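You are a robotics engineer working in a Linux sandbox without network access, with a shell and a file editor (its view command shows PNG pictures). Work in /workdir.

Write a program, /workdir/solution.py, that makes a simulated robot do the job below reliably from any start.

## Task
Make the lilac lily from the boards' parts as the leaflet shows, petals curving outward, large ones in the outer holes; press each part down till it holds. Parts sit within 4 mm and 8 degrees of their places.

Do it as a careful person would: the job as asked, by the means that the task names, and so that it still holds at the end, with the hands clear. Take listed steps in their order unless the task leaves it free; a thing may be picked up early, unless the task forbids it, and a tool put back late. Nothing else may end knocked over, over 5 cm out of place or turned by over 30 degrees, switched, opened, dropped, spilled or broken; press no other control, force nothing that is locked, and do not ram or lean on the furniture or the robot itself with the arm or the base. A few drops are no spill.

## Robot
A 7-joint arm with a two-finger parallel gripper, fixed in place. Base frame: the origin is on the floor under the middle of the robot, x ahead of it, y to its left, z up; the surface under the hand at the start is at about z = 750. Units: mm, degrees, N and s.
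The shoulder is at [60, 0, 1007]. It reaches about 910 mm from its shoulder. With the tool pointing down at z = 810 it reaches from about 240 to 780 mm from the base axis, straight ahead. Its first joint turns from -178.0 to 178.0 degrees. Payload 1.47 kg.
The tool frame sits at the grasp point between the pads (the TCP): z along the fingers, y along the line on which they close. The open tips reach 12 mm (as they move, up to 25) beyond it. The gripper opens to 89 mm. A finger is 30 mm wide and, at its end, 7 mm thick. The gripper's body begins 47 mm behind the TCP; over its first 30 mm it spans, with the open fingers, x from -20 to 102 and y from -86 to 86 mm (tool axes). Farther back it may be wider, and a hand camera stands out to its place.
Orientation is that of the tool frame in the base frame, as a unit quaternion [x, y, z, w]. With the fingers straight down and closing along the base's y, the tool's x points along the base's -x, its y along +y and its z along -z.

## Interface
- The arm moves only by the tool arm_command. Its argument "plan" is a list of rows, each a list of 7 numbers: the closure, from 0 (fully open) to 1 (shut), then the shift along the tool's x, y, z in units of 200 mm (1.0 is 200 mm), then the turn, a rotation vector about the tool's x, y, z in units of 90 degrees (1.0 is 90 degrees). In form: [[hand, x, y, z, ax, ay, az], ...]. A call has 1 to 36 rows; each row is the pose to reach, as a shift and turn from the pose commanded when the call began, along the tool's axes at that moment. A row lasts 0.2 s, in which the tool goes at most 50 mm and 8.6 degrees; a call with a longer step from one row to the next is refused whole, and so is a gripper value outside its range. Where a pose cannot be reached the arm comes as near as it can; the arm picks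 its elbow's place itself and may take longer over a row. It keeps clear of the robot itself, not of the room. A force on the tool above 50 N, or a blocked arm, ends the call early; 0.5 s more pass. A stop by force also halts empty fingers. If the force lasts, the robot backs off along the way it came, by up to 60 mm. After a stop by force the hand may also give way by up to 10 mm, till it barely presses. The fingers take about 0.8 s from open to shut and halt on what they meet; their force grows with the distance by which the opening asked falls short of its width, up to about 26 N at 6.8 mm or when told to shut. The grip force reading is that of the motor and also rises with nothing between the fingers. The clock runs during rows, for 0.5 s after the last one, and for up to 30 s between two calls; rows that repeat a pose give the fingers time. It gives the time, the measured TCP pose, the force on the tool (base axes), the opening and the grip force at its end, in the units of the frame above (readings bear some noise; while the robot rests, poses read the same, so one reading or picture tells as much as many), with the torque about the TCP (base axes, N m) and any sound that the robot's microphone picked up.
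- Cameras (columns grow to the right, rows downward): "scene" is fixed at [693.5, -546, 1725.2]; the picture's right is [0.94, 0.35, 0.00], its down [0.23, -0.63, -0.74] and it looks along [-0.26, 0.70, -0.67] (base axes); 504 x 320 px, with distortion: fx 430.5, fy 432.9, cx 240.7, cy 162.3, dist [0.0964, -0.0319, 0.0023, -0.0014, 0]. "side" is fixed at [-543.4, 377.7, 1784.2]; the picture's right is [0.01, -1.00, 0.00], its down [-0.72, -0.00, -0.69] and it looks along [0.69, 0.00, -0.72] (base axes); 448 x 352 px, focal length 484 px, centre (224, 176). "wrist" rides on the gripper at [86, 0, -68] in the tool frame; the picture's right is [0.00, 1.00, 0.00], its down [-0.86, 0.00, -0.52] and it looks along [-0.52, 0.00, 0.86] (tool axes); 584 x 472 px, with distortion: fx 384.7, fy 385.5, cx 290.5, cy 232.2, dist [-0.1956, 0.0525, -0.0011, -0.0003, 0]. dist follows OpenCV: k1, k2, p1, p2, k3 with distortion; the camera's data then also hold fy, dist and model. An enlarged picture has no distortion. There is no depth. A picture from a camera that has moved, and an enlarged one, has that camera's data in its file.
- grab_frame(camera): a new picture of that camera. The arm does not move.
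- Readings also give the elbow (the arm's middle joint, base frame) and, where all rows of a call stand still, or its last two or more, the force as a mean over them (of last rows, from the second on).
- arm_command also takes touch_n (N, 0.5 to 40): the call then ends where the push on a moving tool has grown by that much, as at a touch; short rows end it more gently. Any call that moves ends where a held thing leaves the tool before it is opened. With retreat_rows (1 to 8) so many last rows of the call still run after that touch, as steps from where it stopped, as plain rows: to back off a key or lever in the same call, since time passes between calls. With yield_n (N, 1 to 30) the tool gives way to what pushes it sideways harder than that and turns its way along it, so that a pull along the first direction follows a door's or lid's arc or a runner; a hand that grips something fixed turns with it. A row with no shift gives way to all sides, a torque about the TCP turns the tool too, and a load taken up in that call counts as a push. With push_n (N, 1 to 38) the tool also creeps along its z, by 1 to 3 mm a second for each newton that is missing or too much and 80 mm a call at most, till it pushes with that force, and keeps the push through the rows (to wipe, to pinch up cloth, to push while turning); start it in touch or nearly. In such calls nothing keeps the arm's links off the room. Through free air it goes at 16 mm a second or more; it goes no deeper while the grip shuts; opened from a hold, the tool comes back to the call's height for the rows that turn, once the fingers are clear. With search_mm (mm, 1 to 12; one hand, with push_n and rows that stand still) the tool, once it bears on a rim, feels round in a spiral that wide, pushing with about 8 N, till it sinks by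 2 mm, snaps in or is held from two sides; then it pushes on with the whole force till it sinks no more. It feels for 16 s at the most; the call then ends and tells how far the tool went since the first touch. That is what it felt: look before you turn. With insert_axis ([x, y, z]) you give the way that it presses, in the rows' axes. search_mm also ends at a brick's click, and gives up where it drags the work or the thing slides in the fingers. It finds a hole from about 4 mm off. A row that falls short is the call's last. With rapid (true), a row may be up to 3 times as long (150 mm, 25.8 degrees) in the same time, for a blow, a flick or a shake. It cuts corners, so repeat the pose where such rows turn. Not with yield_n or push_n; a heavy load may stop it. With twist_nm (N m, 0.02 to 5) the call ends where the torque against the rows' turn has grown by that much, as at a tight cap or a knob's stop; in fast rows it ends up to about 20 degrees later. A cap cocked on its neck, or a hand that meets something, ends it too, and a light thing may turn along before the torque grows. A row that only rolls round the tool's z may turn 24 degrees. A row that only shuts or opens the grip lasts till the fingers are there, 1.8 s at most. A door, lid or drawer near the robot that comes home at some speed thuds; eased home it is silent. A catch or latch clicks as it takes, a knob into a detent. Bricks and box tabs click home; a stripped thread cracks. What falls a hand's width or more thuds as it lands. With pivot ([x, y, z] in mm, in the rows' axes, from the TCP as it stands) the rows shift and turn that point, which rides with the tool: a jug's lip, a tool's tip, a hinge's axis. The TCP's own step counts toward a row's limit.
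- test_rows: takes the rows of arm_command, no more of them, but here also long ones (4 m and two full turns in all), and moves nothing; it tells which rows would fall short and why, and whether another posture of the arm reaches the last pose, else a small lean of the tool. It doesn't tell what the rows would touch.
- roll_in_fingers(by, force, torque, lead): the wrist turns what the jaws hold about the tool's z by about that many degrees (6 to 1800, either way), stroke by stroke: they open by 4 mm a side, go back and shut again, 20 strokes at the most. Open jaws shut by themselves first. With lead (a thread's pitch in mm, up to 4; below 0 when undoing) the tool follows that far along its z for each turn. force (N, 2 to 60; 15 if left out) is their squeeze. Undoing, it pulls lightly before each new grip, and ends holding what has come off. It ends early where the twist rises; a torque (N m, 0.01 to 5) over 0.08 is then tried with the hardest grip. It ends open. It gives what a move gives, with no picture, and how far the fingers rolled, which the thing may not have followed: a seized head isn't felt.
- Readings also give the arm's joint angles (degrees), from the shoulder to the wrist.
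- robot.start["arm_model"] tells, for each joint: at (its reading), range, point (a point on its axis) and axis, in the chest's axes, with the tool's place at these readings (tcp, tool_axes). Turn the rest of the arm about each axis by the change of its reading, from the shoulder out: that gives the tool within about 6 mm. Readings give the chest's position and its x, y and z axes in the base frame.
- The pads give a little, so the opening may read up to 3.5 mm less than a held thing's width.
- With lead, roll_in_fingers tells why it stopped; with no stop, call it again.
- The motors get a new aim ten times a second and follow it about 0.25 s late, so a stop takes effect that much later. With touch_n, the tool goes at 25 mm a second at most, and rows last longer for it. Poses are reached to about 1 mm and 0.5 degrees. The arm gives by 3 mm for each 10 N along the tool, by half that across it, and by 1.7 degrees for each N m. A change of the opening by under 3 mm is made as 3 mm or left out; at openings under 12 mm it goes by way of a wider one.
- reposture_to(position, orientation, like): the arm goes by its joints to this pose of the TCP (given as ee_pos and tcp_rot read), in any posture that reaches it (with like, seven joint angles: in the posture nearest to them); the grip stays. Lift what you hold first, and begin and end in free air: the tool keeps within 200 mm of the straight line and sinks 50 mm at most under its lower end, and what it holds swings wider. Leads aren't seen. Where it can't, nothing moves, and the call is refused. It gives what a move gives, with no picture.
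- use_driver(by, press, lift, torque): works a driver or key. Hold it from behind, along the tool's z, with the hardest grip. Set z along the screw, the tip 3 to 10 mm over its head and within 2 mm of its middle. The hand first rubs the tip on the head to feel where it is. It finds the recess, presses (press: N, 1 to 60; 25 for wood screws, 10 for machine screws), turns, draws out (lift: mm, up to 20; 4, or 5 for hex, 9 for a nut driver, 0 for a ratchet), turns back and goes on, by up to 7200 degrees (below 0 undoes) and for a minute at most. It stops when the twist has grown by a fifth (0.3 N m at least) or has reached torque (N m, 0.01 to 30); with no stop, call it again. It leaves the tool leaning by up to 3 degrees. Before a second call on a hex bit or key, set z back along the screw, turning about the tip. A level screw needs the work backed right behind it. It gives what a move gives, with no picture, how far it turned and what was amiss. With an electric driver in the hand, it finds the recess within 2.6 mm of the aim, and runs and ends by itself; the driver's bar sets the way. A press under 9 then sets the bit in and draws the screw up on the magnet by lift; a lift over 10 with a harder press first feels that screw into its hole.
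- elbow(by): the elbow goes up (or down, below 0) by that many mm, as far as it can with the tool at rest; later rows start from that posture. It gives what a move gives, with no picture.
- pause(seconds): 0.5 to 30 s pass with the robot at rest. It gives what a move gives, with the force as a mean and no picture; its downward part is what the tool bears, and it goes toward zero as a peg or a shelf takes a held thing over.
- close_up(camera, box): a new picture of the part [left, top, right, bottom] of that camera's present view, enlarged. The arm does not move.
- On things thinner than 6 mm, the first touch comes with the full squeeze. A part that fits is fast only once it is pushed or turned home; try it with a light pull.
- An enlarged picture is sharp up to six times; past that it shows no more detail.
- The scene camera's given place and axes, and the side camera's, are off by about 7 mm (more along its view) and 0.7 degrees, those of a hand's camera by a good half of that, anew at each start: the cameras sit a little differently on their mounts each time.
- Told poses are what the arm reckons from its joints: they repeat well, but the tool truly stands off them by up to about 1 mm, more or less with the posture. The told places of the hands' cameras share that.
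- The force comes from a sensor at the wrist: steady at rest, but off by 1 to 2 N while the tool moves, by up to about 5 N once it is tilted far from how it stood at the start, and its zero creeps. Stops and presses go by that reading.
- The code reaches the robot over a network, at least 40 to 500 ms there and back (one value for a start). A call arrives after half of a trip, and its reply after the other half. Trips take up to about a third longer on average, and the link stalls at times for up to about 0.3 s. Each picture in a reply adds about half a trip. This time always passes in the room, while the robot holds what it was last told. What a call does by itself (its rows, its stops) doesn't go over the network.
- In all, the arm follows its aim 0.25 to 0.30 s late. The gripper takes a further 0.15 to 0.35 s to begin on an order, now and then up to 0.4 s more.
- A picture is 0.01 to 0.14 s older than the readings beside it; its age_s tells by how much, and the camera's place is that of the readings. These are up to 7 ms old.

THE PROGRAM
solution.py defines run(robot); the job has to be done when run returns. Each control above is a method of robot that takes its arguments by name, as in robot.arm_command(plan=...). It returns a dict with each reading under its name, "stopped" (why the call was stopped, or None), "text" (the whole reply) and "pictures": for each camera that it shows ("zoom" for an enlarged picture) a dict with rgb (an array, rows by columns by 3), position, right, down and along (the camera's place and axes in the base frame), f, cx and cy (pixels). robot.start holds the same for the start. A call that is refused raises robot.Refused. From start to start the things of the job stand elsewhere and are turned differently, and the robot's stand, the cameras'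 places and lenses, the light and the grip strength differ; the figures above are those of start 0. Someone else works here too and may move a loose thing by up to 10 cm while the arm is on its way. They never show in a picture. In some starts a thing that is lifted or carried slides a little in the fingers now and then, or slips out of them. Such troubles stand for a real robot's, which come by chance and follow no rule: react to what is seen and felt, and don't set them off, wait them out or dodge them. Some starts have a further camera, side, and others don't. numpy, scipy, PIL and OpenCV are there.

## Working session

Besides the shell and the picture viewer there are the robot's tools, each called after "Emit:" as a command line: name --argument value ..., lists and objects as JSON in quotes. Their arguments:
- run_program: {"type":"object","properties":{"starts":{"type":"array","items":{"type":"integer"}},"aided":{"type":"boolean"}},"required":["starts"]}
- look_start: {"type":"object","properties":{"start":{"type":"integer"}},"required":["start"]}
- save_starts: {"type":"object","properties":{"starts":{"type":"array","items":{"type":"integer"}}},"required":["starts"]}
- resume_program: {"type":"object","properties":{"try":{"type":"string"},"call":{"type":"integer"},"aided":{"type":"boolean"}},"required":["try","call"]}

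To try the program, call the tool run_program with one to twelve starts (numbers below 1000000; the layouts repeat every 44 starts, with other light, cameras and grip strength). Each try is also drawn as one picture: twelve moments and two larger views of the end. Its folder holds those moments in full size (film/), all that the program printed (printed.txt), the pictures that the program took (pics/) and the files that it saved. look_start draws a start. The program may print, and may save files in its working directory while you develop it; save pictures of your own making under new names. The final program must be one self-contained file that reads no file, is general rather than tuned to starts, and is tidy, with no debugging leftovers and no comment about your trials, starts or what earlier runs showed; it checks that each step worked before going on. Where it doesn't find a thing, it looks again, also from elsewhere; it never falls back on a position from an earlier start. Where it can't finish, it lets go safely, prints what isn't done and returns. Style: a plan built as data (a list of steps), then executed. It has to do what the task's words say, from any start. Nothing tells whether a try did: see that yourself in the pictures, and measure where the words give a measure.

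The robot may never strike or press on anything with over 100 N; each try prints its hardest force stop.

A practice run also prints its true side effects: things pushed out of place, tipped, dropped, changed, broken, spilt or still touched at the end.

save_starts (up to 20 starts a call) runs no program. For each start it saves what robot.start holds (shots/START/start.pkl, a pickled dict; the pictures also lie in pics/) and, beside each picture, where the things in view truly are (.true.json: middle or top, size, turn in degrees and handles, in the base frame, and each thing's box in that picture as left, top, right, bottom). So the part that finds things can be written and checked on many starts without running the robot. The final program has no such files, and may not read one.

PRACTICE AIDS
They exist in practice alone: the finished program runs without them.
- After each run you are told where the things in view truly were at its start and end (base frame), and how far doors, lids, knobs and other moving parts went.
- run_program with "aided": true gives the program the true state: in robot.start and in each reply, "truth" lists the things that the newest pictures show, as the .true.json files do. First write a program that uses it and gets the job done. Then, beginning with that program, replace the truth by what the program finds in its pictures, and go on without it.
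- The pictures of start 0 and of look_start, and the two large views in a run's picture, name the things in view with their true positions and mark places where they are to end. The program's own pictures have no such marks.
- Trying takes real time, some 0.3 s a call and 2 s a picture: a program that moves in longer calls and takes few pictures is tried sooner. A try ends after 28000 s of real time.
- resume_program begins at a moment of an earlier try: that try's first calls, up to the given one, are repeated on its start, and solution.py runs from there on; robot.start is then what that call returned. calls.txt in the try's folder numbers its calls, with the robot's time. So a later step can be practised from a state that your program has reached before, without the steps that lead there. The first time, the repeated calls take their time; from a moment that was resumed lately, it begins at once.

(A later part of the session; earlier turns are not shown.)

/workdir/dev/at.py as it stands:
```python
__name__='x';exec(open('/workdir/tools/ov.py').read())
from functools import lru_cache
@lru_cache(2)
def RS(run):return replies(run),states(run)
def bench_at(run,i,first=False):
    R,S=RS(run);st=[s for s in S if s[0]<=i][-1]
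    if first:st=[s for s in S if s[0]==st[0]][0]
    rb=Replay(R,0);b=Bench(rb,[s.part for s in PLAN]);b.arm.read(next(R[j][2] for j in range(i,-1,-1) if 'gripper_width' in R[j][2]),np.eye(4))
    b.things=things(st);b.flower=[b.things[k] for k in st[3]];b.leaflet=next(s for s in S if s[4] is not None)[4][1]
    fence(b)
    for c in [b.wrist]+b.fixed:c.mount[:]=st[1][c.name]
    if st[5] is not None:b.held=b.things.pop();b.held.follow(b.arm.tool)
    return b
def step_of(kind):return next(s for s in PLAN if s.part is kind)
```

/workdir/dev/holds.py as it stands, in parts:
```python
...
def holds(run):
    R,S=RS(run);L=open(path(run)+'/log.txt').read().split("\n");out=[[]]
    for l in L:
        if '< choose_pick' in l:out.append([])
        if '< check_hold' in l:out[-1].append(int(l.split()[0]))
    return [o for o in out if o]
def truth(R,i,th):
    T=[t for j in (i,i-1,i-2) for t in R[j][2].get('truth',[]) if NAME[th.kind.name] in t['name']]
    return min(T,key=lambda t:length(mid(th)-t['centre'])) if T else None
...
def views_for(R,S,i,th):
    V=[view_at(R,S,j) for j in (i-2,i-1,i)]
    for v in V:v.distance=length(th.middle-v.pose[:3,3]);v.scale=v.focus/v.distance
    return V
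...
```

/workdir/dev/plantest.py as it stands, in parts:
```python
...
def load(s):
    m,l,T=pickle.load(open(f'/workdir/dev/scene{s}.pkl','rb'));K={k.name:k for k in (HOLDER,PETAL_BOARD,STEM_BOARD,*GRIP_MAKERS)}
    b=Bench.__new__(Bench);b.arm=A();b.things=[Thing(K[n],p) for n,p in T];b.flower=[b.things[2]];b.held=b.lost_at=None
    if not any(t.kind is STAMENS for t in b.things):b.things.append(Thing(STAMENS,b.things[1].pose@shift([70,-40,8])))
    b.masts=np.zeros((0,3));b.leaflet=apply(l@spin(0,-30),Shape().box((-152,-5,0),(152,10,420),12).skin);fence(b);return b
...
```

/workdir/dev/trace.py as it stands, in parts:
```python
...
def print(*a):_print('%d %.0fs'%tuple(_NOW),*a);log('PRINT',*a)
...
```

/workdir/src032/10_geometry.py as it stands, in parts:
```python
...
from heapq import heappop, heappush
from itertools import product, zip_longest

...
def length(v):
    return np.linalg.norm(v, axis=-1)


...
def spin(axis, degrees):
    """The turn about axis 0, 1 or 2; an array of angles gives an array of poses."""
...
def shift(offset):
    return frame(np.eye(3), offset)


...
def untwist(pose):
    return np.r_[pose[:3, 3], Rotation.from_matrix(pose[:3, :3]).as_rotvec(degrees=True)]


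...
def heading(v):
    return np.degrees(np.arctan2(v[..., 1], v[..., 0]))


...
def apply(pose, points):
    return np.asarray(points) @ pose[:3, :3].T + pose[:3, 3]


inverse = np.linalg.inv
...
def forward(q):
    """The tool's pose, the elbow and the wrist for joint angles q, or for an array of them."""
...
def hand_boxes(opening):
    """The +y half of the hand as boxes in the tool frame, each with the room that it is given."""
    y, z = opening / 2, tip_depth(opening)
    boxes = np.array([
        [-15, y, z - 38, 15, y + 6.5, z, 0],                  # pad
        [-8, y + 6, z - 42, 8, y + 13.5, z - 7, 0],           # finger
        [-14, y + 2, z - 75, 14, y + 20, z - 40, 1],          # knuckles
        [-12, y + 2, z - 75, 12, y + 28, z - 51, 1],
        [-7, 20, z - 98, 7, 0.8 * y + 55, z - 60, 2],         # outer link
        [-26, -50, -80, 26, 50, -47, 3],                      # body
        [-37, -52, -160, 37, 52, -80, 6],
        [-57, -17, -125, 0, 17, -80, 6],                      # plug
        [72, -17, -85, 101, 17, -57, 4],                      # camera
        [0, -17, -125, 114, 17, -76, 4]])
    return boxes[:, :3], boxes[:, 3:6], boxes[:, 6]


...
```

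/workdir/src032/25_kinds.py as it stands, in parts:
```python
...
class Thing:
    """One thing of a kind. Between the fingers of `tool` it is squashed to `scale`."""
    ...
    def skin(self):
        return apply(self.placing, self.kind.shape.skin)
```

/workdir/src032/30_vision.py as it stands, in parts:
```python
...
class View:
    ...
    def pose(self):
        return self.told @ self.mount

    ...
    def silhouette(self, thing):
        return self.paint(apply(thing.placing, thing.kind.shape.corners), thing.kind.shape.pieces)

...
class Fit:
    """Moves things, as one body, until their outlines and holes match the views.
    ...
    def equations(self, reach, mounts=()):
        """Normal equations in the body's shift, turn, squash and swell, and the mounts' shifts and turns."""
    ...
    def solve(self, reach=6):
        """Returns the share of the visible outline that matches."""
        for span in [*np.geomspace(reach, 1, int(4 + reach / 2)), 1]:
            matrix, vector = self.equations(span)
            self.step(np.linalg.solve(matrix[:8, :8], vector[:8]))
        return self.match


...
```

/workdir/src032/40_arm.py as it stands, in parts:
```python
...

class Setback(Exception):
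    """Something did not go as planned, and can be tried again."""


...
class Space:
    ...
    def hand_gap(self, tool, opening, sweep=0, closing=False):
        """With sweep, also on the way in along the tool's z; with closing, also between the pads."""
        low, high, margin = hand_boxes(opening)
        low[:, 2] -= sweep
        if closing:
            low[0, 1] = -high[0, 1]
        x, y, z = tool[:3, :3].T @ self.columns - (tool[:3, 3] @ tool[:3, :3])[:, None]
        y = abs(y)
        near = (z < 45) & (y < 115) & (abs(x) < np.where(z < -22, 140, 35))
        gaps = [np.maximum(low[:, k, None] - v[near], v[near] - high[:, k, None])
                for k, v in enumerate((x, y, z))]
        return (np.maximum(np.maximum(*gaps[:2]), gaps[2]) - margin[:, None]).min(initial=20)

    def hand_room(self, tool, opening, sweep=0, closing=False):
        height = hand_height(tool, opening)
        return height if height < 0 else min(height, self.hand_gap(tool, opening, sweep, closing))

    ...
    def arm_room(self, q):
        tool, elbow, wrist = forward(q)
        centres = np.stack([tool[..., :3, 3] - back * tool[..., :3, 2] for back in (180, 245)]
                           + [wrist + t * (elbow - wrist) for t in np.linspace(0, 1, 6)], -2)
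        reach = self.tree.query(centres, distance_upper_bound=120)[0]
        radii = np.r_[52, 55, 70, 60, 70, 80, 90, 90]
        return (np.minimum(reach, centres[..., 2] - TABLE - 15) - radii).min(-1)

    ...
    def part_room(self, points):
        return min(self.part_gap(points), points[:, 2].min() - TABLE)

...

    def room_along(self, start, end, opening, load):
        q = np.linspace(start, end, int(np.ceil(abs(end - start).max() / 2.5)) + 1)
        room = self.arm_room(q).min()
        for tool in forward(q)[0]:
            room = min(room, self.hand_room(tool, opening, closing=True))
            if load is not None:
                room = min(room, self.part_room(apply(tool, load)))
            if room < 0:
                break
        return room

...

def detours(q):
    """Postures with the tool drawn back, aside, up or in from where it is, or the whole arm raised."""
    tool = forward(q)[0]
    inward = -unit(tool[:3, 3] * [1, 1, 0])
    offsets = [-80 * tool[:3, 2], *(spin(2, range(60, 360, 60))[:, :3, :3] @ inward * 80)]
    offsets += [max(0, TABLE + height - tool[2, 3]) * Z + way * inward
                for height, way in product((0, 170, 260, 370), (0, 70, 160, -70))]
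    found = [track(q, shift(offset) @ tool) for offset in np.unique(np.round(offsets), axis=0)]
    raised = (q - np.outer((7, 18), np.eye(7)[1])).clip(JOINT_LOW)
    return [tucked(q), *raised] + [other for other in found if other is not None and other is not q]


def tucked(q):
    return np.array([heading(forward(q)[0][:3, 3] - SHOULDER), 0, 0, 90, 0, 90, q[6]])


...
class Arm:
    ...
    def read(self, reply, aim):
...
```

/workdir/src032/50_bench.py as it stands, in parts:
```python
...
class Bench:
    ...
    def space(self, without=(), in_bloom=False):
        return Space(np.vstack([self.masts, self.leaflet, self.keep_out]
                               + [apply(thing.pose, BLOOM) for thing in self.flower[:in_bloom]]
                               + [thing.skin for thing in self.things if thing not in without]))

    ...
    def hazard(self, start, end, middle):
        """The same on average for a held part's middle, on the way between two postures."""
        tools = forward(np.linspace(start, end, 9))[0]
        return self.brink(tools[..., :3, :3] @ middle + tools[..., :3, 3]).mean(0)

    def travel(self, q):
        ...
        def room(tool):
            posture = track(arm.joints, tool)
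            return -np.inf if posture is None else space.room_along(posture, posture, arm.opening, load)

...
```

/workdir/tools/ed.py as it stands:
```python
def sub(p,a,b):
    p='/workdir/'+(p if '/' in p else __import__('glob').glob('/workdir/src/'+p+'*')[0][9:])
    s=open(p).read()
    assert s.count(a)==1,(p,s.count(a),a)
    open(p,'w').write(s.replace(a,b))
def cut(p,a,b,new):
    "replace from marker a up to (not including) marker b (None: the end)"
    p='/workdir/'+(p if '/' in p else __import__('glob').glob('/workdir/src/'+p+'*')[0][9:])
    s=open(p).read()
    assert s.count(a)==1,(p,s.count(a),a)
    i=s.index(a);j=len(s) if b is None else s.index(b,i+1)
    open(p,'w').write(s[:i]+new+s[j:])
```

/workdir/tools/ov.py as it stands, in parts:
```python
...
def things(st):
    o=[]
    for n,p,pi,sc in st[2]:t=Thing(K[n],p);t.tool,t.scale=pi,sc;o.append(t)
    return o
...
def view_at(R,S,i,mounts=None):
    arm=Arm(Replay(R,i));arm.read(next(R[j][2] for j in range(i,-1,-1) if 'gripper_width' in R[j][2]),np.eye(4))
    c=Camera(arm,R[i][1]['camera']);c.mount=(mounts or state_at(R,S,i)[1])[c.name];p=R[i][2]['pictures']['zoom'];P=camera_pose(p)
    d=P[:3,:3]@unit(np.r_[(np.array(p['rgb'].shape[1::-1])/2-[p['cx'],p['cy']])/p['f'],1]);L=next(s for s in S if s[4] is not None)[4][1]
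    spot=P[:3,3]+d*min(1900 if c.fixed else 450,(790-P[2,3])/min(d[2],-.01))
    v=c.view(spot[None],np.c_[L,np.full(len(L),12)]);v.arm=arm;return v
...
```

```bash
cd /workdir && cat > /tmp/e.py <<'E'
from ed import *
sub('10',"from itertools import product, zip_longest","from itertools import product, takewhile, zip_longest")
sub('10',"[-57, -17, -125, 0, 17, -80, 6], ","[-57, -22, -128, 0, 22, -80, 6], ")
sub('40','''class Setback(Exception):''','''AMPLE = 30      # more room than this is not looked for


class Setback(Exception):''')
sub('40',"near = (z < 45) & (y < 115) & (abs(x) < np.where(z < -22, 140, 35))","near = (z < 25 + AMPLE) & (y < 95 + AMPLE) & (abs(x) < np.where(z < -14, 120, 15) + AMPLE)")
sub('40',"min(initial=20)","min(initial=AMPLE)")
cut('40','    def room_along(','def detours(','''    def rooms(self, q, opening, load):
        """The room that arm, hand and load have, in one of the postures q after another."""
        for tool, room in zip(forward(q)[0], self.arm_room(q)):
            yield min(room, self.hand_room(tool, opening, closing=True),
                      AMPLE if load is None else self.part_room(apply(tool, load)))

    def narrowing(self, start, end, opening, load):
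        """By how much the way between two postures is tighter than it should be so far from its ends."""
        span = abs(end - start).max()
        gone = np.linspace(0, span, int(span / 2.5) + 2)
        rooms = list(takewhile(lambda room: room > 1,
                               self.rooms(np.linspace(start, end, len(gone)), opening, load)))
        if len(rooms) < len(gone) or min(rooms) < min(rooms[0], rooms[-1], 17) - 2:
            return np.inf
        return (np.minimum(rooms[0] + gone, rooms[-1] + gone[::-1]).clip(0, AMPLE) - rooms).max()

    def route(self, start, end, opening, load=None, hazard=None):
        """Postures to go through, by the shortest way that has room and is safe for a load."""
        anchors = np.unique(np.round([start, end, tucked(start), tucked(end)], 1), axis=0)
        stops = np.vstack([*map(detours, anchors)])
        stops = np.vstack([start, end, stops[[room > 12 for room in self.rooms(stops, opening, load)]]])
        legs = abs(stops[:, None] - stops).max(-1)
        if load is not None:
            legs *= 1 + hazard(stops[:, None], stops, load.mean(0)) / 30
        queue, reached = [(0, 0, [0], True)], set()
        while queue:
            outlook, cost, way, checked = heappop(queue)
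            if way[-1] in reached:
                continue
            if not checked:
                narrowing = self.narrowing(*stops[way[-2:]], opening, load)
                if narrowing < 16:
                    heappush(queue, (outlook + 5 * narrowing, cost + 5 * narrowing, way, True))
            elif way[-1] == 1:
                return list(stops[way[1:]])
            else:
                reached.add(way[-1])
                for stop, leg in enumerate(legs[way[-1]] + 25):
                    rest = abs(stops[stop] - end).max() + 25 * (stop != 1)
                    heappush(queue, (cost + leg + rest, cost + leg, way + [stop], False))
        return None


''')
sub('50',"space.room_along(posture, posture, arm.opening, load)","next(space.rooms([posture], arm.opening, load))")
E
PYTHONPATH=tools python /tmp/e.py && cat tools/build.sh && sed -n 1,12p tools/ov.py && sed -n 76,84p src/40_arm.py && sed -n 112,124p src/40_arm.py
```

```text
#!/bin/bash
# build.sh [limit_s] [extra files]: development build with logging; "final" for the clean file
cd /workdir
if [ "$1" = final ]; then cat src/*.py > solution.py; else L=${1:-2400}; shift; (cat src/*.py dev/spy.py; echo "_LIMIT=$L"; cat dev/trace.py "$@") > solution.py; fi
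python -m py_compile solution.py && wc -l solution.py
# ov.py cols scale run:calls ...  -> pictures with the model outlines as believed just after each
exec(open('/workdir/dev/off.py').read())
K={k.name:k for k in (HOLDER,PETAL_BOARD,STEM_BOARD,*GRIP_MAKERS)}
def states(run):
    f=open(path(run)+'/states.pkl','rb');o=[]
    while True:
        try:o.append(pickle.load(f))
        except Exception:return o
def things(st):
    o=[]
    for n,p,pi,sc in st[2]:t=Thing(K[n],p);t.tool,t.scale=pi,sc;o.append(t)
    return o
                return q
        return None

    def rooms(self, q, opening, load):
        """The room that arm, hand and load have, in one of the postures q after another."""
        for tool, room in zip(forward(q)[0], self.arm_room(q)):
            yield min(room, self.hand_room(tool, opening, closing=True),
                      AMPLE if load is None else self.part_room(apply(tool, load)))

            elif way[-1] == 1:
                return list(stops[way[1:]])
            else:
                reached.add(way[-1])
                for stop, leg in enumerate(legs[way[-1]] + 25):
                    rest = abs(stops[stop] - end).max() + 25 * (stop != 1)
                    heappush(queue, (cost + leg + rest, cost + leg, way + [stop], False))
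        return None


def detours(q):
    """Postures with the tool drawn back, aside, up or in from where it is, or the whole arm raised."""
    tool = forward(q)[0]
```

```bash
cd /workdir && cat dev/off.py | head -8; cat > dev/routes.py <<'E'
exec(open('/workdir/dev/at.py').read())
import time
for run in sys.argv[1:]:
    R,S=RS(run);i=S[0][0]+1;st=[]
    while i<len(R):
        if R[i][0]=='reposture_to' and 'joint angles' in R[i][2]:
            j=i
            while j+1<len(R) and R[j+1][0]=='reposture_to':j+=1
            b=bench_at(run,i-1);old=[b.arm.joints]+[np.array(R[k][1]['like']) for k in range(i,j+1) if 'joint angles' in R[k][2]]
            if b.held and b.arm.squeeze<0.35:b.held=None
            load=apply(inverse(b.held.tool),b.held.skin[::5]) if b.held else None;sp=b.space()
            t=time.process_time();w=sp.route(old[0],old[-1],b.arm.opening,load,b.hazard);t=time.process_time()-t
            L=lambda w:abs(np.diff(w,axis=0)).max(1).sum()
            if not w:print('  none',run,i,np.round(list(sp.rooms([old[0],old[-1]],b.arm.opening,load))),'w',b.arm.opening,load is not None,[round(float(min(99,sp.narrowing(a,c,b.arm.opening,load)))) for a,c in zip(old,old[1:])],'cpu %.1f'%t)
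            else:st.append((t,len(old)-1,len(w),L(old),L([old[0]]+w)))
            i=j
        i+=1
    st=np.array(st);print(run,len(st),'mean',st.mean(0).round(2),'max',st.max(0).round(1))
E
(OMP_NUM_THREADS=1 timeout 550 python dev/routes.py 032_start26 032_start13 032_start27 032_start19 > /tmp/r1.txt 2>&1 &  OMP_NUM_THREADS=1 timeout 550 python dev/routes.py 032_start14 032_start23 031_start9 031_start2 > /tmp/r2.txt 2>&1; wait); cat /tmp/r1.txt /tmp/r2.txt
```

```text
import sys,glob,time;sys.path.insert(0,'/workdir/tools')
from rp import *
for f in sorted(glob.glob('/workdir/src/*.py')):exec(compile(open(f).read(),f,'exec'))
np.set_printoptions(precision=1,suppress=True,linewidth=200)
NAME={'holder':'stem holder','petal board':'petal board','stem board':'stem board','stem':'taped lily','leaf pair':'leaf pair','calyx':'calyx','large petal':'large lily','small petal':'small lily','stamen bunch':'lily stamen'}
def truths(R):
    T={}
    for n,kw,r in R:
032_start26 59 mean [  0.3   1.6   1.7 105.1 109.4] max [  2.5   3.    3.  266.7 266.7]
032_start13 52 mean [ 0.2  1.5  1.6 84.9 88.6] max [  1.6   3.    3.  247.9 251.2]
032_start27 87 mean [ 0.2  1.4  1.5 91.1 93.4] max [  3.4   3.    4.  242.  242. ]
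032_start19 59 mean [  0.3   1.7   1.8 105.  107.8] max [  2.3   4.    4.  300.4 311.4]
  none 032_start14 677 [-1. 29.] w 36.0 False [99, 12, 0] cpu 0.2
032_start14 87 mean [  0.3   1.5   1.6 106.  108.9] max [  1.9   4.    3.  267.9 283.3]
032_start23 70 mean [  0.3   1.5   1.6 105.6 109.2] max [  1.4   3.    3.  310.3 310.3]
031_start9 66 mean [  0.3   1.7   1.7 102.9 103.1] max [  2.3   4.    3.  293.5 253.6]
031_start2 87 mean [ 0.2  1.5  1.6 96.9 98.5] max [  2.7   4.    3.  249.7 253.5]
```

```bash
cd /workdir && cat > /tmp/cy.py <<'E'
exec(open('/workdir/dev/holds.py').read())
import time
for d in sorted(glob.glob('/workdir/runs/03[012]_start*'))[int(sys.argv[1][1])::2]:
    run=d.split('/')[-1];R,S=RS(run);L=open(d+'/log.txt').read().split('\n');o=''
    calls=sorted({int(l.split()[0]) for l in L if 'fit_in_hand' in l and 'calyx' in l})
    for i in calls[-3:]:
        b=bench_at(run,i,True);th=b.held
        if th is None:continue
        t=truth(R,i,th);V=views_for(R,S,i,th)
        if t is None:continue
        for v in V:v.hidden|=cv2.dilate(v.silhouette(th),None,iterations=int(2*v.scale)+1)
        e=lambda x:(heading(x.pose[:3,0])-t['yaw']+60)%120-60
        fits=[Fit([Thing(CALYX,th.pose@spin(2,y),th.tool,th.scale)],V,b.things,GRIPPED,th.tool@shift(12*Z)) for y in range(-60,60,15)]
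        m=[f.solve(4) for f in fits];k=int(np.argmax(m))
        o+=' | %d tilt %d err %.0f->%.0f %s'%(i,t['tilt'],e(th),e(fits[k].things[0]),' '.join('%d'%(100*x) for x in m))
    print(run[2:],o)
E
(OMP_NUM_THREADS=1 timeout 550 python /tmp/cy.py x0 > /tmp/r1.txt 2>&1 &  OMP_NUM_THREADS=1 timeout 550 python /tmp/cy.py x1 > /tmp/r2.txt 2>&1; wait); cat /tmp/r1.txt /tmp/r2.txt; sed -n '/def evidence/,/^def /p' src/30_vision.py | head -75
```

```text
0_start16  | 164 tilt 1 err -0->-0 67 66 67 74 83 73 65 67 | 170 tilt 1 err -0->0 72 73 75 76 82 77 74 70 | 175 tilt 0 err -0->1 66 64 63 71 80 70 66 66
0_start4  | 154 tilt 1 err 0->0 59 58 58 69 74 69 59 61 | 160 tilt 2 err 1->0 71 75 72 74 84 73 71 72 | 165 tilt 1 err 1->0 70 68 69 72 79 72 71 66
1_start1  | 112 tilt 1 err 1->1 62 59 60 65 69 65 60 63 | 118 tilt 0 err 0->-12 56 51 56 58 57 55 53 55 | 123 tilt 0 err 0->-13 50 50 51 57 55 55 51 54
1_start12  | 164 tilt 0 err 0->0 65 63 63 71 82 73 66 64 | 171 tilt 1 err 0->-0 71 70 70 72 77 73 72 71 | 176 tilt 1 err 0->-1 66 63 66 73 74 66 67 67
1_start3  | 113 tilt 0 err 0->0 65 68 67 73 82 72 67 70 | 120 tilt 1 err -0->-0 71 71 72 78 83 77 73 70 | 125 tilt 0 err -0->0 69 71 71 71 82 74 71 66
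1_start52  | 143 tilt 0 err -0->-0 57 58 55 64 72 72 57 56 | 150 tilt 1 err 0->-0 56 55 59 63 67 59 53 56 | 155 tilt 1 err 0->-0 54 51 53 61 70 59 52 56
2_start13  | 156 tilt 91 err 1->-60 61 63 61 61 63 61 61 63 | 163 tilt 1 err -1->-3 70 64 65 71 75 70 67 68 | 168 tilt 2 err -1->-2 74 73 70 74 79 73 69 72
2_start15  | 146 tilt 0 err 1->1 63 67 66 77 79 72 64 66 | 152 tilt 1 err 0->-0 59 61 61 68 73 68 61 65 | 157 tilt 0 err 0->-0 61 62 64 73 76 73 64 65
2_start19  | 111 tilt 0 err -0->-0 47 49 46 50 51 50 45 44 | 117 tilt 2 err -0->-1 67 58 63 63 74 67 64 64 | 122 tilt 0 err -0->-1 58 56 56 60 71 64 57 59
2_start21  | 162 tilt 1 err -0->-0 55 52 54 64 70 62 55 53 | 168 tilt 1 err -0->-0 64 68 63 69 82 73 63 65 | 173 tilt 1 err -0->-0 60 60 58 73 77 66 60 61
2_start23  | 199 tilt 1 err 0->0 66 64 64 79 81 80 65 65 | 205 tilt 0 err -0->1 60 56 56 58 66 63 56 55 | 210 tilt 0 err -0->2 50 49 48 50 60 55 46 48
2_start26  | 157 tilt 1 err -0->-0 69 69 71 72 80 70 70 69 | 163 tilt 1 err -0->0 68 76 73 77 83 75 71 70 | 168 tilt 1 err -0->1 67 71 68 77 80 73 65 68
0_start29  | 132 tilt 4 err -2->-1 71 67 71 74 86 83 70 68 | 138 tilt 0 err -2->-0 68 67 65 71 78 71 64 62 | 143 tilt 0 err -2->-0 64 65 64 71 80 71 64 67
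0_start8  | 144 tilt 0 err 0->0 59 57 57 75 76 75 62 60 | 151 tilt 0 err 0->0 70 66 64 72 77 73 69 67 | 156 tilt 0 err 0->0 63 59 61 76 78 73 63 58
1_start11  | 130 tilt 1 err -1->-0 68 65 65 72 79 73 66 63 | 136 tilt 1 err 0->1 65 66 66 70 78 70 67 66 | 141 tilt 1 err 0->0 63 62 63 64 81 68 64 68
1_start2  | 131 tilt 1 err -0->-0 67 70 68 80 85 73 71 68 | 137 tilt 0 err 0->-0 67 67 68 76 79 70 63 67 | 142 tilt 1 err 0->-0 68 70 68 81 87 75 70 72
1_start5  | 110 tilt 1 err 0->0 71 72 71 72 79 73 73 72 | 116 tilt 1 err 0->-45 77 79 79 78 79 79 77 77 | 121 tilt 1 err 0->32 65 68 66 67 69 67 70 68
1_start9  | 134 tilt 1 err -0->10 62 62 61 63 67 67 63 63 | 141 tilt 1 err 0->-0 69 67 68 75 85 81 70 68 | 148 tilt 1 err 0->-0 66 64 65 78 86 85 66 62
2_start14  | 152 tilt 90 err 58->12 63 69 67 63 69 67 63 69 | 159 tilt 1 err -21->-6 46 48 47 48 51 53 50 50 | 165 tilt 1 err -20->-5 47 44 44 43 48 52 51 49
2_start18  | 148 tilt 1 err -0->-0 72 74 73 74 84 74 71 70 | 154 tilt 2 err -1->-0 65 65 63 65 70 63 66 66 | 159 tilt 1 err -1->0 73 68 69 67 73 67 67 71
2_start20  | 142 tilt 0 err -0->-0 70 69 69 76 84 78 69 68 | 148 tilt 1 err -0->-1 69 70 67 76 82 74 67 70 | 153 tilt 1 err -1->-1 67 65 67 73 78 69 62 64
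2_start22  | 158 tilt 90 err 0->1 56 58 57 57 60 59 58 57 | 165 tilt 2 err -5->7 64 63 62 62 63 65 63 64 | 170 tilt 1 err -5->7 62 64 62 61 63 66 63 63
2_start25  | 114 tilt 1 err -1->-1 60 62 64 66 70 67 60 61 | 120 tilt 1 err -1->-32 60 58 69 61 63 68 65 64 | 125 tilt 3 err 0->-10 66 65 68 72 71 70 68 67
2_start27  | 210 tilt 1 err -1->-1 69 67 68 75 80 74 64 66 | 216 tilt 1 err -1->0 62 63 61 66 69 63 56 61 | 221 tilt 1 err -2->-0 59 58 63 59 63 60 53 54
    def evidence(self, thing, blind, reach):
        """Points of a thing, which are on its outline, and which way, how far and how surely they are off."""
        edges, holes = self.edge_offsets(thing, blind, reach), self.hole_offsets(thing, blind)
        rows = np.vstack([edges, np.repeat(holes, 12 if thing.kind.freedom is FLAT else 2, 0)])
        rays, depths, normals = (rows[:, :2] - self.centre) / self.focus, rows[:, 2], rows[:, 3:5]
        points = apply(self.pose, np.c_[rays, np.ones(len(rays))] * depths[:, None])
        ways = np.c_[normals, -(normals * rays).sum(1)] @ self.pose[:3, :3].T
        pixel = depths / self.focus
        return points, np.arange(len(rows)) < len(edges), ways, rows[:, 5] * pixel, 0.5 + 0.7 * pixel


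def camera_pose(picture):
```

```bash
cd /workdir && sed -n '/def hole_offsets/,/def evidence/p' src/30_vision.py; sed -n '/^def recognise/,$p' src/30_vision.py; grep -n "calyx" runs/032_start14/log.txt | head -8 | cut -c1-200
```

```text
    def hole_offsets(self, thing, blind):
        """The same for the dark middles of a thing's holes, along columns and along rows."""
        holes = thing.kind.shape.holes
        pixels, depths = self.project(apply(thing.placing, holes))
        patches = self.project(apply(thing.placing, holes[:, None] + HOLE_PATCH))[0]
        shown = self.shows(patches, blind).all(1)
        if not shown.any() or between(thing.pose[:3, 2], self.pose[:3, 3] - thing.middle) > 62:
            return np.zeros((0, 6))
        light = cv2.remap(self.rgb, patches.astype(np.float32), None, cv2.INTER_LINEAR).sum(2) + 1
        dark = np.maximum(0, 0.65 - light / np.percentile(light, 85, axis=1)[:, None]) + 1e-9
        offsets = (dark[..., None] * patches).sum(1) / dark.sum(1)[:, None] - pixels
        offsets[dark.mean(1) < 0.03] = np.nan
        return np.vstack([np.c_[pixels, depths, 0 * pixels + way, offsets @ way][shown]
                          for way in np.eye(2)])

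    def evidence(self, thing, blind, reach):
def recognise(kinds, views, spot, others):
    """The thing of one of these kinds that best explains what is at a spot, and its match."""
    best = (0, None)
    turns = Rotation.random(260, random_state=1).as_matrix()
    for kind in kinds:
        anchors = np.resize(kind.shape.sample(13) - kind.shape.middle, (260, 3, 1))
        for thing in guesses(kind, views, turns, spot - 0.5 * (turns @ anchors)[..., 0], 5):
            match = Fit([thing], views, others).solve()
            if kind is CALYX:
                match, thing = best_yaw(thing, views, others)
            if match > best[0] and supported(thing, others):
                best = (match, thing)
    return best


def supported(thing, others):
    """Whether a thing rests on something; an end of it may hang over the table's edge."""
    heights = thing.skin[:, 2] - TABLE
    gap = cKDTree(np.vstack([other.skin for other in others])).query(thing.skin)[0].min()
    return np.percentile(heights, 20) > -3 and min(heights.min(), gap) < 6


def best_yaw(calyx, views, others):
    turned = [Thing(CALYX, calyx.pose @ spin(2, yaw)) for yaw in range(0, 120, 20)]
    return max(((Fit([thing], views, others).solve(2), thing) for thing in turned),
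               key=lambda option: option[0])


def discover(wanted, views, centre, radius, known):
    """Finds things of the wanted kinds, all of one colour, near a spot and apart from known ones."""
    wanted, found, colour, likely = list(wanted), [], wanted[0].colour, wanted[0].likely
    across = np.arange(-radius, radius, 4.0)
    cells = np.stack(np.meshgrid(centre[0] + across, centre[1] + across,
                                 np.arange(TABLE + 3, centre[2] + 110, 4)), -1).reshape(-1, 3)
    cells = cells[length((cells - centre)[:, :2]) < np.where(cells[:, 2] < TABLE + 130, radius, 90)]
    share, count = coloured_share(views, colour, cells)
    cells = cells[(share > 0.74) & (count >= max(2, 0.6 * len(views)))]

    def apart(points, thing, distance):
        return cKDTree(thing.skin).query(points, distance_upper_bound=distance + 1)[0] > distance

    for thing in known:
        if thing.kind.colour is colour:
            cells = cells[apart(cells, thing, 10)]
    untried, options = cells, []
    for _ in range(8 + 5 * len(wanted)):
        options.sort(key=lambda option: option[0])
        if options and options[-1][0] > likely + (0.27 if len(untried) > 6 else 0.05):
            thing = options.pop()[1]
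            found.append(thing)
            wanted.remove(thing.kind)
            untried = untried[apart(untried, thing, 10)]
            options = [(Fit([other], views, known + found).solve(3), other) for _, other in options
                       if other.kind in wanted and apart(other.skin, thing, 4).mean() > 0.7]
        elif wanted and len(untried) > 6:
            seeds = untried[::len(untried) // 500 + 1]
            seed = seeds[cKDTree(untried).query_ball_point(seeds, 22, return_length=True).argmax()]
            match, thing = recognise(dict.fromkeys(wanted), views, seed, known + found)
            untried = untried[length(untried - seed) > 22]
            if match > likely - 0.05 and all(apart(thing.skin, other, 3).mean() > 0.7
                                             for other in known + found if other.kind.colour is colour):
                options.append((match, thing))
                untried = untried[apart(untried, thing, 5)]
    return found


19:      calyx@[685.5 206.8 812.5] err[ 1.4  1.6 16.5] tilt 179/0 yaw 130/64
106: 105  122.7 < choose_pick calyx@[685.5 206.8 812.5] err[ 1.4  1.6 16.5] tilt 179/0 yaw 130/64 cost 70/0 up [  -0.4   -0.8 -100. ] hold [ 9.4  2.5 18.3] z [-68.3 -18.3  70.7] w 45.9 open 60 tilt 45
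109: 110  131.7     fit pick_up 0.46 [ 0.1 -2.  -2.4 -2.4 -2.1 -0.5] sc 1.00 calyx@[684.7 205.8 810. ] err[ 1.4 -0.2 14.1] tilt 177/0 yaw 130/64
129: 129  157.8     fit inspect 0.55 sc 1.00 calyx@[  2.2 630.4 772. ] err[-18.8   1.2  -0.4] tilt 88/90 yaw -132/-91
135: 138  169.1     fit inspect 0.27 sc 1.00 calyx@[  7.5 630.5 778.2] err[-13.5   1.7   4.7] tilt 92/90 yaw -82/-91
137: 138  169.1 < choose_pick calyx@[ 57.5 630.6 770.8] err[-1.5  1.4 -1.3] tilt 87/90 yaw 88/-91 cost 45/0 up [ 70.  -71.3   4.4] hold [ 6.9 -6.9 37.7] z [-50.   50.  -70.7] w 46.0 open 60 tilt 42 
139: 142  176.0     fit pick_up 0.78 [ 2.3 -0.5  3.1 -0.  -2.8 -1.3] sc 1.00 calyx@[ 59.8 629.6 775.1] err[0.8 0.8 2. ] tilt 90/90 yaw 90/-91
147: 152  187.4     fit fit_in_hand 0.68 sc 0.99 calyx@[ 61.1 629.4 836.1] err[2.1 1.1 3.4] tilt 89/90 yaw 87/-91
```

```bash
cd /workdir && sed -n 139,152p runs/032_start14/calls.txt | tr '\n' ';'; OMP_NUM_THREADS=1 python tools/ov.py 3 0.6 032_start14:108,109,110,142,143,144,157,158,159
```

```text
139 176.0 s reposture_to;140 176.0 s close_up;141 176.1 s close_up;142 176.3 s close_up;143 177.8 s arm_command;144 179.0 s arm_command;145 181.4 s arm_command;146 183.3 s arm_command;147 184.6 s arm_command;148 185.8 s arm_command;149 187.4 s arm_command;150 187.5 s close_up;151 187.6 s close_up;152 187.7 s close_up;
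```

View /workdir/view/m.png

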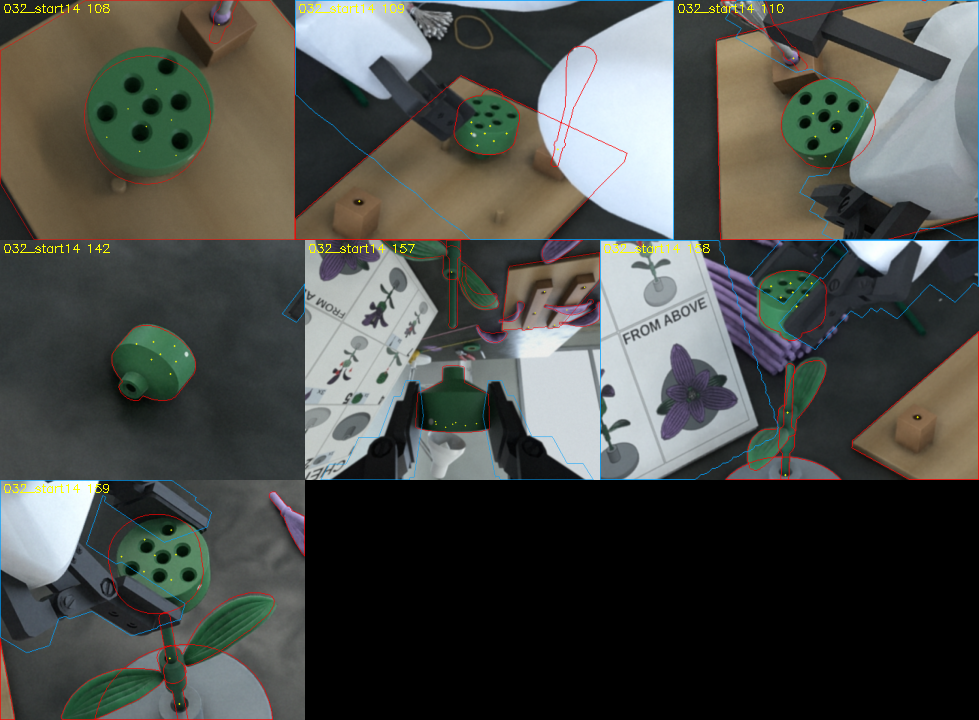

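```bash
cd /workdir && sed -n '/^def calibrate/,/^def find_patch/p' src/30_vision.py | head -70; cat > dev/camchk.py <<'E'
exec(open('/workdir/dev/holds.py').read())
for d in sorted(glob.glob('/workdir/runs/'+sys.argv[2]))[int(sys.argv[1][1])::2]:
    run=d.split('/')[-1];R,S=RS(run);L=open(d+'/log.txt').read().split('\n');M={}
    for i in sorted({int(l.split()[0]) for l in L if 'fit confirm' in l})[::3]:
        b=bench_at(run,i)
        for j in (i-1,i):
            if R[j][0]!='close_up':continue
            v=view_at(R,S,j);v.distance=length(b.flower[0].middle-v.pose[:3,3]);v.scale=v.focus/v.distance
            for nm,T in (('flower',b.flower),('board',b.things[:2])):
                f=Fit(T,[v],b.things,SETTLED);f.equations(1)
                if f.matched/max(f.match,1e-9)>80 :M.setdefault((R[j][1]['camera'],nm),[]).append(f.match)
    print(run[2:],{k[0]+'/'+k[1]:'%.2f'%np.median(v) for k,v in sorted(M.items())},[untwist(c.mount) for c in b.fixed])
E
(OMP_NUM_THREADS=1 timeout 550 python dev/camchk.py x0 '03[012]_start*' > /tmp/r1.txt 2>&1 &  OMP_NUM_THREADS=1 timeout 550 python dev/camchk.py x1 '03[012]_start*' > /tmp/r2.txt 2>&1; wait); cat /tmp/r1.txt /tmp/r2.txt | sed "s/array//g; s/'//g; s/  */ /g"
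```

```text
def calibrate(cameras, things, views, reach):
    """Fits the cameras' mounts together with all the things, and corrects them in place."""
    fits, mounts = [Fit([thing], views, things) for thing in things], [c.mount for c in cameras]
    stiffness = 1 / np.concatenate([camera.doubt for camera in cameras]) ** 2
    for span in np.geomspace(reach, 1, 8):
        total, pull = np.diag(stiffness), -stiffness * np.concatenate([*map(untwist, mounts)])
        parts = []
        for fit in fits:
            matrix, vector = fit.equations(span, mounts)
            parts.append(np.linalg.solve(matrix[:8, :8], np.c_[matrix[:8, 8:], vector[:8]]))
            total += matrix[8:, 8:] - matrix[8:, :8] @ parts[-1][:, :-1]
            pull += vector[8:] - matrix[8:, :8] @ parts[-1][:, -1]
        motions = np.linalg.solve(total, pull)
        for mount, motion in zip(mounts, motions.reshape(-1, 6)):
            mount[:] = mount @ twist(motion)
        for fit, part in zip(fits, parts):
            fit.step(part[:, -1] - part[:, :-1] @ motions)


def aim_roughly(mount, boards, views):
    """Turns a mount until the boards, and not their surroundings, cover the wood in its views."""
    views = [view for view in views if view.mount is mount]
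    grid = np.array(list(product(range(-136, 137, 8), range(-92, 93, 8), [8])))
    points = np.array([apply(board.pose, grid) for board in boards])

    def cover(turn):
        mount[:] = turn
        return (coloured_share(views, wood, points)[0] @ board_pattern(*grid.T[:2])).sum()

    mount[:] = max((spin(0, a) @ spin(1, b) for a, b in product(np.arange(-2.6, 2.7, 0.2), repeat=2)),
                   key=cover)


def coloured_share(views, colour, points):
    """For each point, the share of the views showing it that see the colour there, and their number."""
    hits = count = 0
    for view in views:
        pixels = view.project(points)[0]
        shown = view.shows(pixels)
        hits, count = hits + shown * view.read(view.mask(colour), pixels), count + shown
    return hits / np.maximum(count, 1), count


def find_patch(views, colour, height, pattern, yaws, allowed):
0_start16 {scene/board: 0.89, scene/flower: 0.81, side/board: 0.91, side/flower: 0.87} [([-2. , 1. , 9.5, 0.1, -0.2, -0.4]), ([ 0.1, 4.7, 1.4, 0.2, 0. , -0.4])]
0_start4 {scene/board: 0.86, scene/flower: 0.68, side/board: 0.91, side/flower: 0.78} [([ 4.5, -7.3, -1.2, 0.1, 0.1, -0.1]), ([-5.7, 1.2, -3.9, -0.2, 0. , 0.1])]
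1_start1 {scene/board: 0.87, scene/flower: 0.79, side/board: 0.89, side/flower: 0.79} [([-1.4, 1.5, 2.1, 0.5, 0.7, 0.7]), ([-0.9, 3.2, -7. , 0.1, 0. , -0.3])]
1_start12 {scene/board: 0.89, scene/flower: 0.79, side/board: 0.78, side/flower: 0.82} [([-0.7, 10. , 0.6, -0.3, -0. , -0.1]), ([-0. , -2.7, -3.1, 0.1, -0.6, -0.3])]
1_start3 {scene/board: 0.92, scene/flower: 0.81, side/board: 0.91, side/flower: 0.82} [([ 1.8, 4.4, -8.7, 0.6, -0.8, -0.3]), ([ 1.7, -2. , -3.6, -0.2, -0. , -0.1])]
1_start52 {scene/board: 0.94, scene/flower: 0.80, side/board: 0.76, side/flower: 0.78} [([ -1.2, -5.6, -16.3, -0.1, 0.7, 0.2]), ([ 9.4, 4.2, 3.1, -0. , -0.2, 0.2])]
2_start13 {scene/board: 0.95, scene/flower: 0.86, side/board: 0.95, side/flower: 0.77} [([-3.1, 1.9, 4.6, -0.1, 0.3, -0.8]), ([ 5.1, 0.1, -5.3, -0.4, -0.4, 0.2])]
2_start15 {scene/board: 0.74, scene/flower: 0.80, side/board: 0.89, side/flower: 0.79} [([-1.6, -1.9, 6. , -0.1, 0.2, 0. ]), ([ 5.6, -2.4, -5.4, -0.1, -0. , 0.1])]
2_start19 {scene/board: 0.90, scene/flower: 0.70, side/board: 0.92, side/flower: 0.83} [([ -3.4, -0.8, -12.6, 0.4, 1.2, -0.8]), ([ 0.2, -1.5, 3.8, 0.2, 0.4, -0. ])]
2_start21 {scene/board: 0.90, scene/flower: 0.64, side/board: 0.93, side/flower: 0.82} [([ 3.1, -8.1, 3. , 0.4, 0.5, -0. ]), ([ 1.2, -1.2, -8.9, 0.1, 0.3, 0.1])]
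2_start23 {scene/board: 0.83, scene/flower: 0.88, side/board: 0.74, side/flower: 0.83} [([-3.6, -2.4, 4.5, -0.1, 0.1, -0.4]), ([-1. , 2.6, -0.2, 0.1, 0. , -0.3])]
2_start26 {scene/board: 0.93, scene/flower: 0.75, side/board: 0.90, side/flower: 0.82} [([-1.9, 2.3, -8.1, -0.3, 0.2, -0.7]), ([-2.2, 2.1, 7.4, 0.1, 0.4, 0.3])]
0_start29 {scene/board: 0.92, scene/flower: 0.81, side/board: 0.90, side/flower: 0.80} [([-1. , 0.9, 1.2, -0.5, -0.8, -0.2]), ([-1. , 4.2, -4. , 0.1, -0.2, 0.2])]
0_start8 {scene/board: 0.89, scene/flower: 0.79, side/board: 0.90, side/flower: 0.84} [([ 5.6, 1.2, -4.7, 0.2, 0.3, -0.3]), ([ 2.9, 0.6, -3.3, 0.1, -0.2, 0.2])]
1_start11 {scene/board: 0.86, scene/flower: 0.79, side/board: 0.89, side/flower: 0.86} [([-4.1, 2. , -5. , -0.2, -0.7, -1.2]), ([-0.1, 0.4, -3.5, 0.4, 0.1, 0.1])]
1_start2 {scene/board: 0.88, scene/flower: 0.81, side/board: 0.91, side/flower: 0.80} [([-0.4, 7.3, 0.8, -0.4, -0.9, 0.3]), ([-1.7, 5.8, 0.6, -0. , 0. , 0.3])]
1_start5 {scene/board: 0.78, scene/flower: 0.64, side/board: 0.83, side/flower: 0.78} [([ -0.1, 3.1, -12.4, 0.6, -0.3, -0.3]), ([-1.7, 0.3, 8. , 0.1, 0. , -0.1])]
1_start9 {scene/board: 0.87, scene/flower: 0.77, side/board: 0.90, side/flower: 0.80} [([-7. , 4.4, -0.7, 0.6, 0.1, -0.1]), ([-0.5, 3.7, -0.3, -0.3, 0. , -0.1])]
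2_start14 {scene/board: 0.46, scene/flower: 0.39, side/board: 0.46, side/flower: 0.53} [([ 4.6, 4.8, -8.3, -0.4, -0.5, -0.3]), ([ 8.1, 7.9, -0.7, 0.5, -0.5, -0.1])]
2_start18 {scene/board: 0.90, scene/flower: 0.87, side/board: 0.87, side/flower: 0.80} [([-4. , 7.3, -8.3, -0.1, 0.1, 0.2]), ([ 3.6, 2.5, 3. , -0.3, -0.6, -0.1])]
2_start20 {scene/board: 0.86, scene/flower: 0.83, side/board: 0.93, side/flower: 0.85} [([-6.5, 5.9, 1.8, -0. , 0.6, -0.3]), ([ 2.6, 2.2, -1.1, -0.3, 0.2, 0.4])]
2_start22 {scene/board: 0.89, scene/flower: 0.67, side/board: 0.68, side/flower: 0.83} [([-0.4, -1.5, -0.3, -0.4, 0.5, -0.6]), ([ 3. , -4.5, -4.5, -0.4, -0.1, -0.1])]
2_start25 {scene/board: 0.89, scene/flower: 0.86, side/board: 0.90, side/flower: 0.80} [([ -3.8, 4.7, -10.2, -0.2, -0.4, -0.5]), ([-12.4, 0.8, 2.5, 0.1, -0.1, 0.1])]
2_start27 {scene/board: 0.75, scene/flower: 0.84, side/board: 0.69, side/flower: 0.74} [([ 2. , 4.5, 5.2, 0.6, 0.4, -0. ]), ([ 7.5, -3.1, -0. , -0.2, -0. , -0. ])]
```

```bash
cd /workdir && sed -n 1,30p runs/032_start14/log.txt | cut -c1-170; grep close_up runs/032_start14/calls.txt | head -18 | tr '\n' ';'; OMP_NUM_THREADS=1 python tools/ov.py 4 0.55 032_start14:13,14,15,16,23,24,25,26
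```

```text
   1    3.9   . swing [ 53.2 -47.3   1.1 147.8  -7.4  38.8  12.2] dq 154 dt 3.9 off 2 
   3    5.7   . swing [ 14.4 -51.9   0.  149.8  -2.2  41.2   3.7] dq 39 dt 1.8 off 0 
   5    7.4   . swing [-24.6 -51.   -1.9 149.5   2.5  40.6  -5.8] dq 40 dt 1.7 off 1 
   7   11.8   . swing [ 8.7 40.8  2.7 47.8 -1.  91.9 70.9] dq 101 dt 4.4 off 3 
   9   14.7   . swing [ 15.9 -16.2   0.5 131.8   3.9  51.8 164.4] dq 93 dt 2.9 off 1 
  11   20.7   . swing [ 29.9  27.8   4.8  68.7  -3.2  83.5 -85.6] dq 250 dt 6.0 off 2 
  17   24.0   . swing [ 85.3  11.5   0.8  91.3  -1.   77.8 -63.7] dq 58 dt 3.3 off 3 
  19   27.9   . swing [64.3 24.1  0.1 73.8  0.6 82.7 34.4] dq 98 dt 3.9 off 1 
  21   30.3   . swing [ 48.8 -19.2  -1.8 131.7  13.   64.1 101.8] dq 68 dt 2.4 off 1 
  26   30.3 < find_again stem board@[636. 220. 750.] err[-1. -1.  0.] tilt 0/0 yaw -32/-31 
  26   30.3 < find_again petal board@[212. 476. 750.] err[ 4. -1.  0.] tilt 0/0 yaw -44/-45 
  26   30.3     fit find_parts 0.64 [-2.4 -0.6 -1.9  0.8 -1.9 -2.9] sc 1.00 stem@[582.3 296.3 756.7] err[-0.1  1.4 -1.4] tilt 2/2 yaw -34/-31
  26   30.3     fit find_parts 0.62 [-0.7 -0.5  1.2  0.5  0.3 -1.2] sc 1.00 stamen bunch@[675.4 152.  759.6] err[-0.3  1.5  0.6] tilt 1/0 yaw -32/-31
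  26   30.3 < take_stock [array([-3.4, -4.4, -0.3, -0.3,  0.3, -0. ]), array([ 4.6,  4.8, -8.3, -0.4, -0.5, -0.3]), array([ 8.1,  7.9, -0.7,  0.5, -0.5, -0.1])]
      petal board@[207.  478.2 750.1] err[-1.   1.2  0.1] tilt 0/0 yaw -45/-45
      stem board@[636.9 222.2 750.7] err[-0.1  1.1  0.7] tilt 0/0 yaw -31/-31
      holder@[483.7 395.3 749.9] err[-0.4  1.3 -0.1] tilt 0/0 yaw 0/-148
      stem@[582.4 296.1 757.1] err[ 0.2  1.4 -1. ] tilt 2/2 yaw -35/-31
      calyx@[685.5 206.8 812.5] err[ 1.4  1.6 16.5] tilt 179/0 yaw 130/64
      leaf pair@[487.6 142.7 750.1] err[0.5 1.4 0.3] tilt 2/0 yaw 156/-24
      stamen bunch@[675.5 151.6 760.4] err[-0.2  1.3  1.4] tilt 0/0 yaw -33/-31
      small petal@[223.  464.  772.1] err[-1.2  0.7  0.3] tilt 76/75 yaw 124/123
      large petal@[405.2 485.9 751.8] err[-0.4  2.  -0.4] tilt 71/71 yaw 86/85
      small petal@[320.7 313.1 752.3] err[-0.3  1.   0.4] tilt 77/78 yaw 3/4
      small petal@[224.2 580.3 758.1] err[-1.1  1.5  0.4] tilt 76/76 yaw -155/-156
      large petal@[241.6 645.3 752.1] err[-2.4  1.1 -0.1] tilt 70/71 yaw 112/111
      large petal@[ 94.  500.7 760.8] err[-1.7 -0.2  0.5] tilt 78/78 yaw -166/-166 cpu 19.2
  26   30.3 < choose_pick stem@[582.4 296.1 757.1] err[ 0.2  1.4 -1. ] tilt 2/2 yaw -35/-31 cost 10/0 up [ 2.   2.6 99.9] hold [ -0.   -0.  134.6] z [   0.    0. -100.] w
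  27   52.4   . swing [29.4 23.   0.6 87.9 -0.7 67.3 19.8] dq 82 dt 22.1 off 1 
  30   52.4     fit pick_up 0.68 [ 0.2 -0.2 -0.5  0.1  0.4 -0.4] sc 1.00 stem@[582.2 296.1 756.5] err[ 0.4  1.3 -1.5] tilt 2/2 yaw -35/-31
2 4.0 s close_up;4 5.7 s close_up;6 7.4 s close_up;8 11.8 s close_up;10 14.8 s close_up;12 20.7 s close_up;13 20.8 s close_up;14 20.9 s close_up;15 21.1 s close_up;16 21.1 s close_up;18 24.1 s close_up;20 27.9 s close_up;22 30.3 s close_up;23 30.4 s close_up;24 30.5 s close_up;25 30.6 s close_up;26 30.7 s close_up;28 52.4 s close_up;
```

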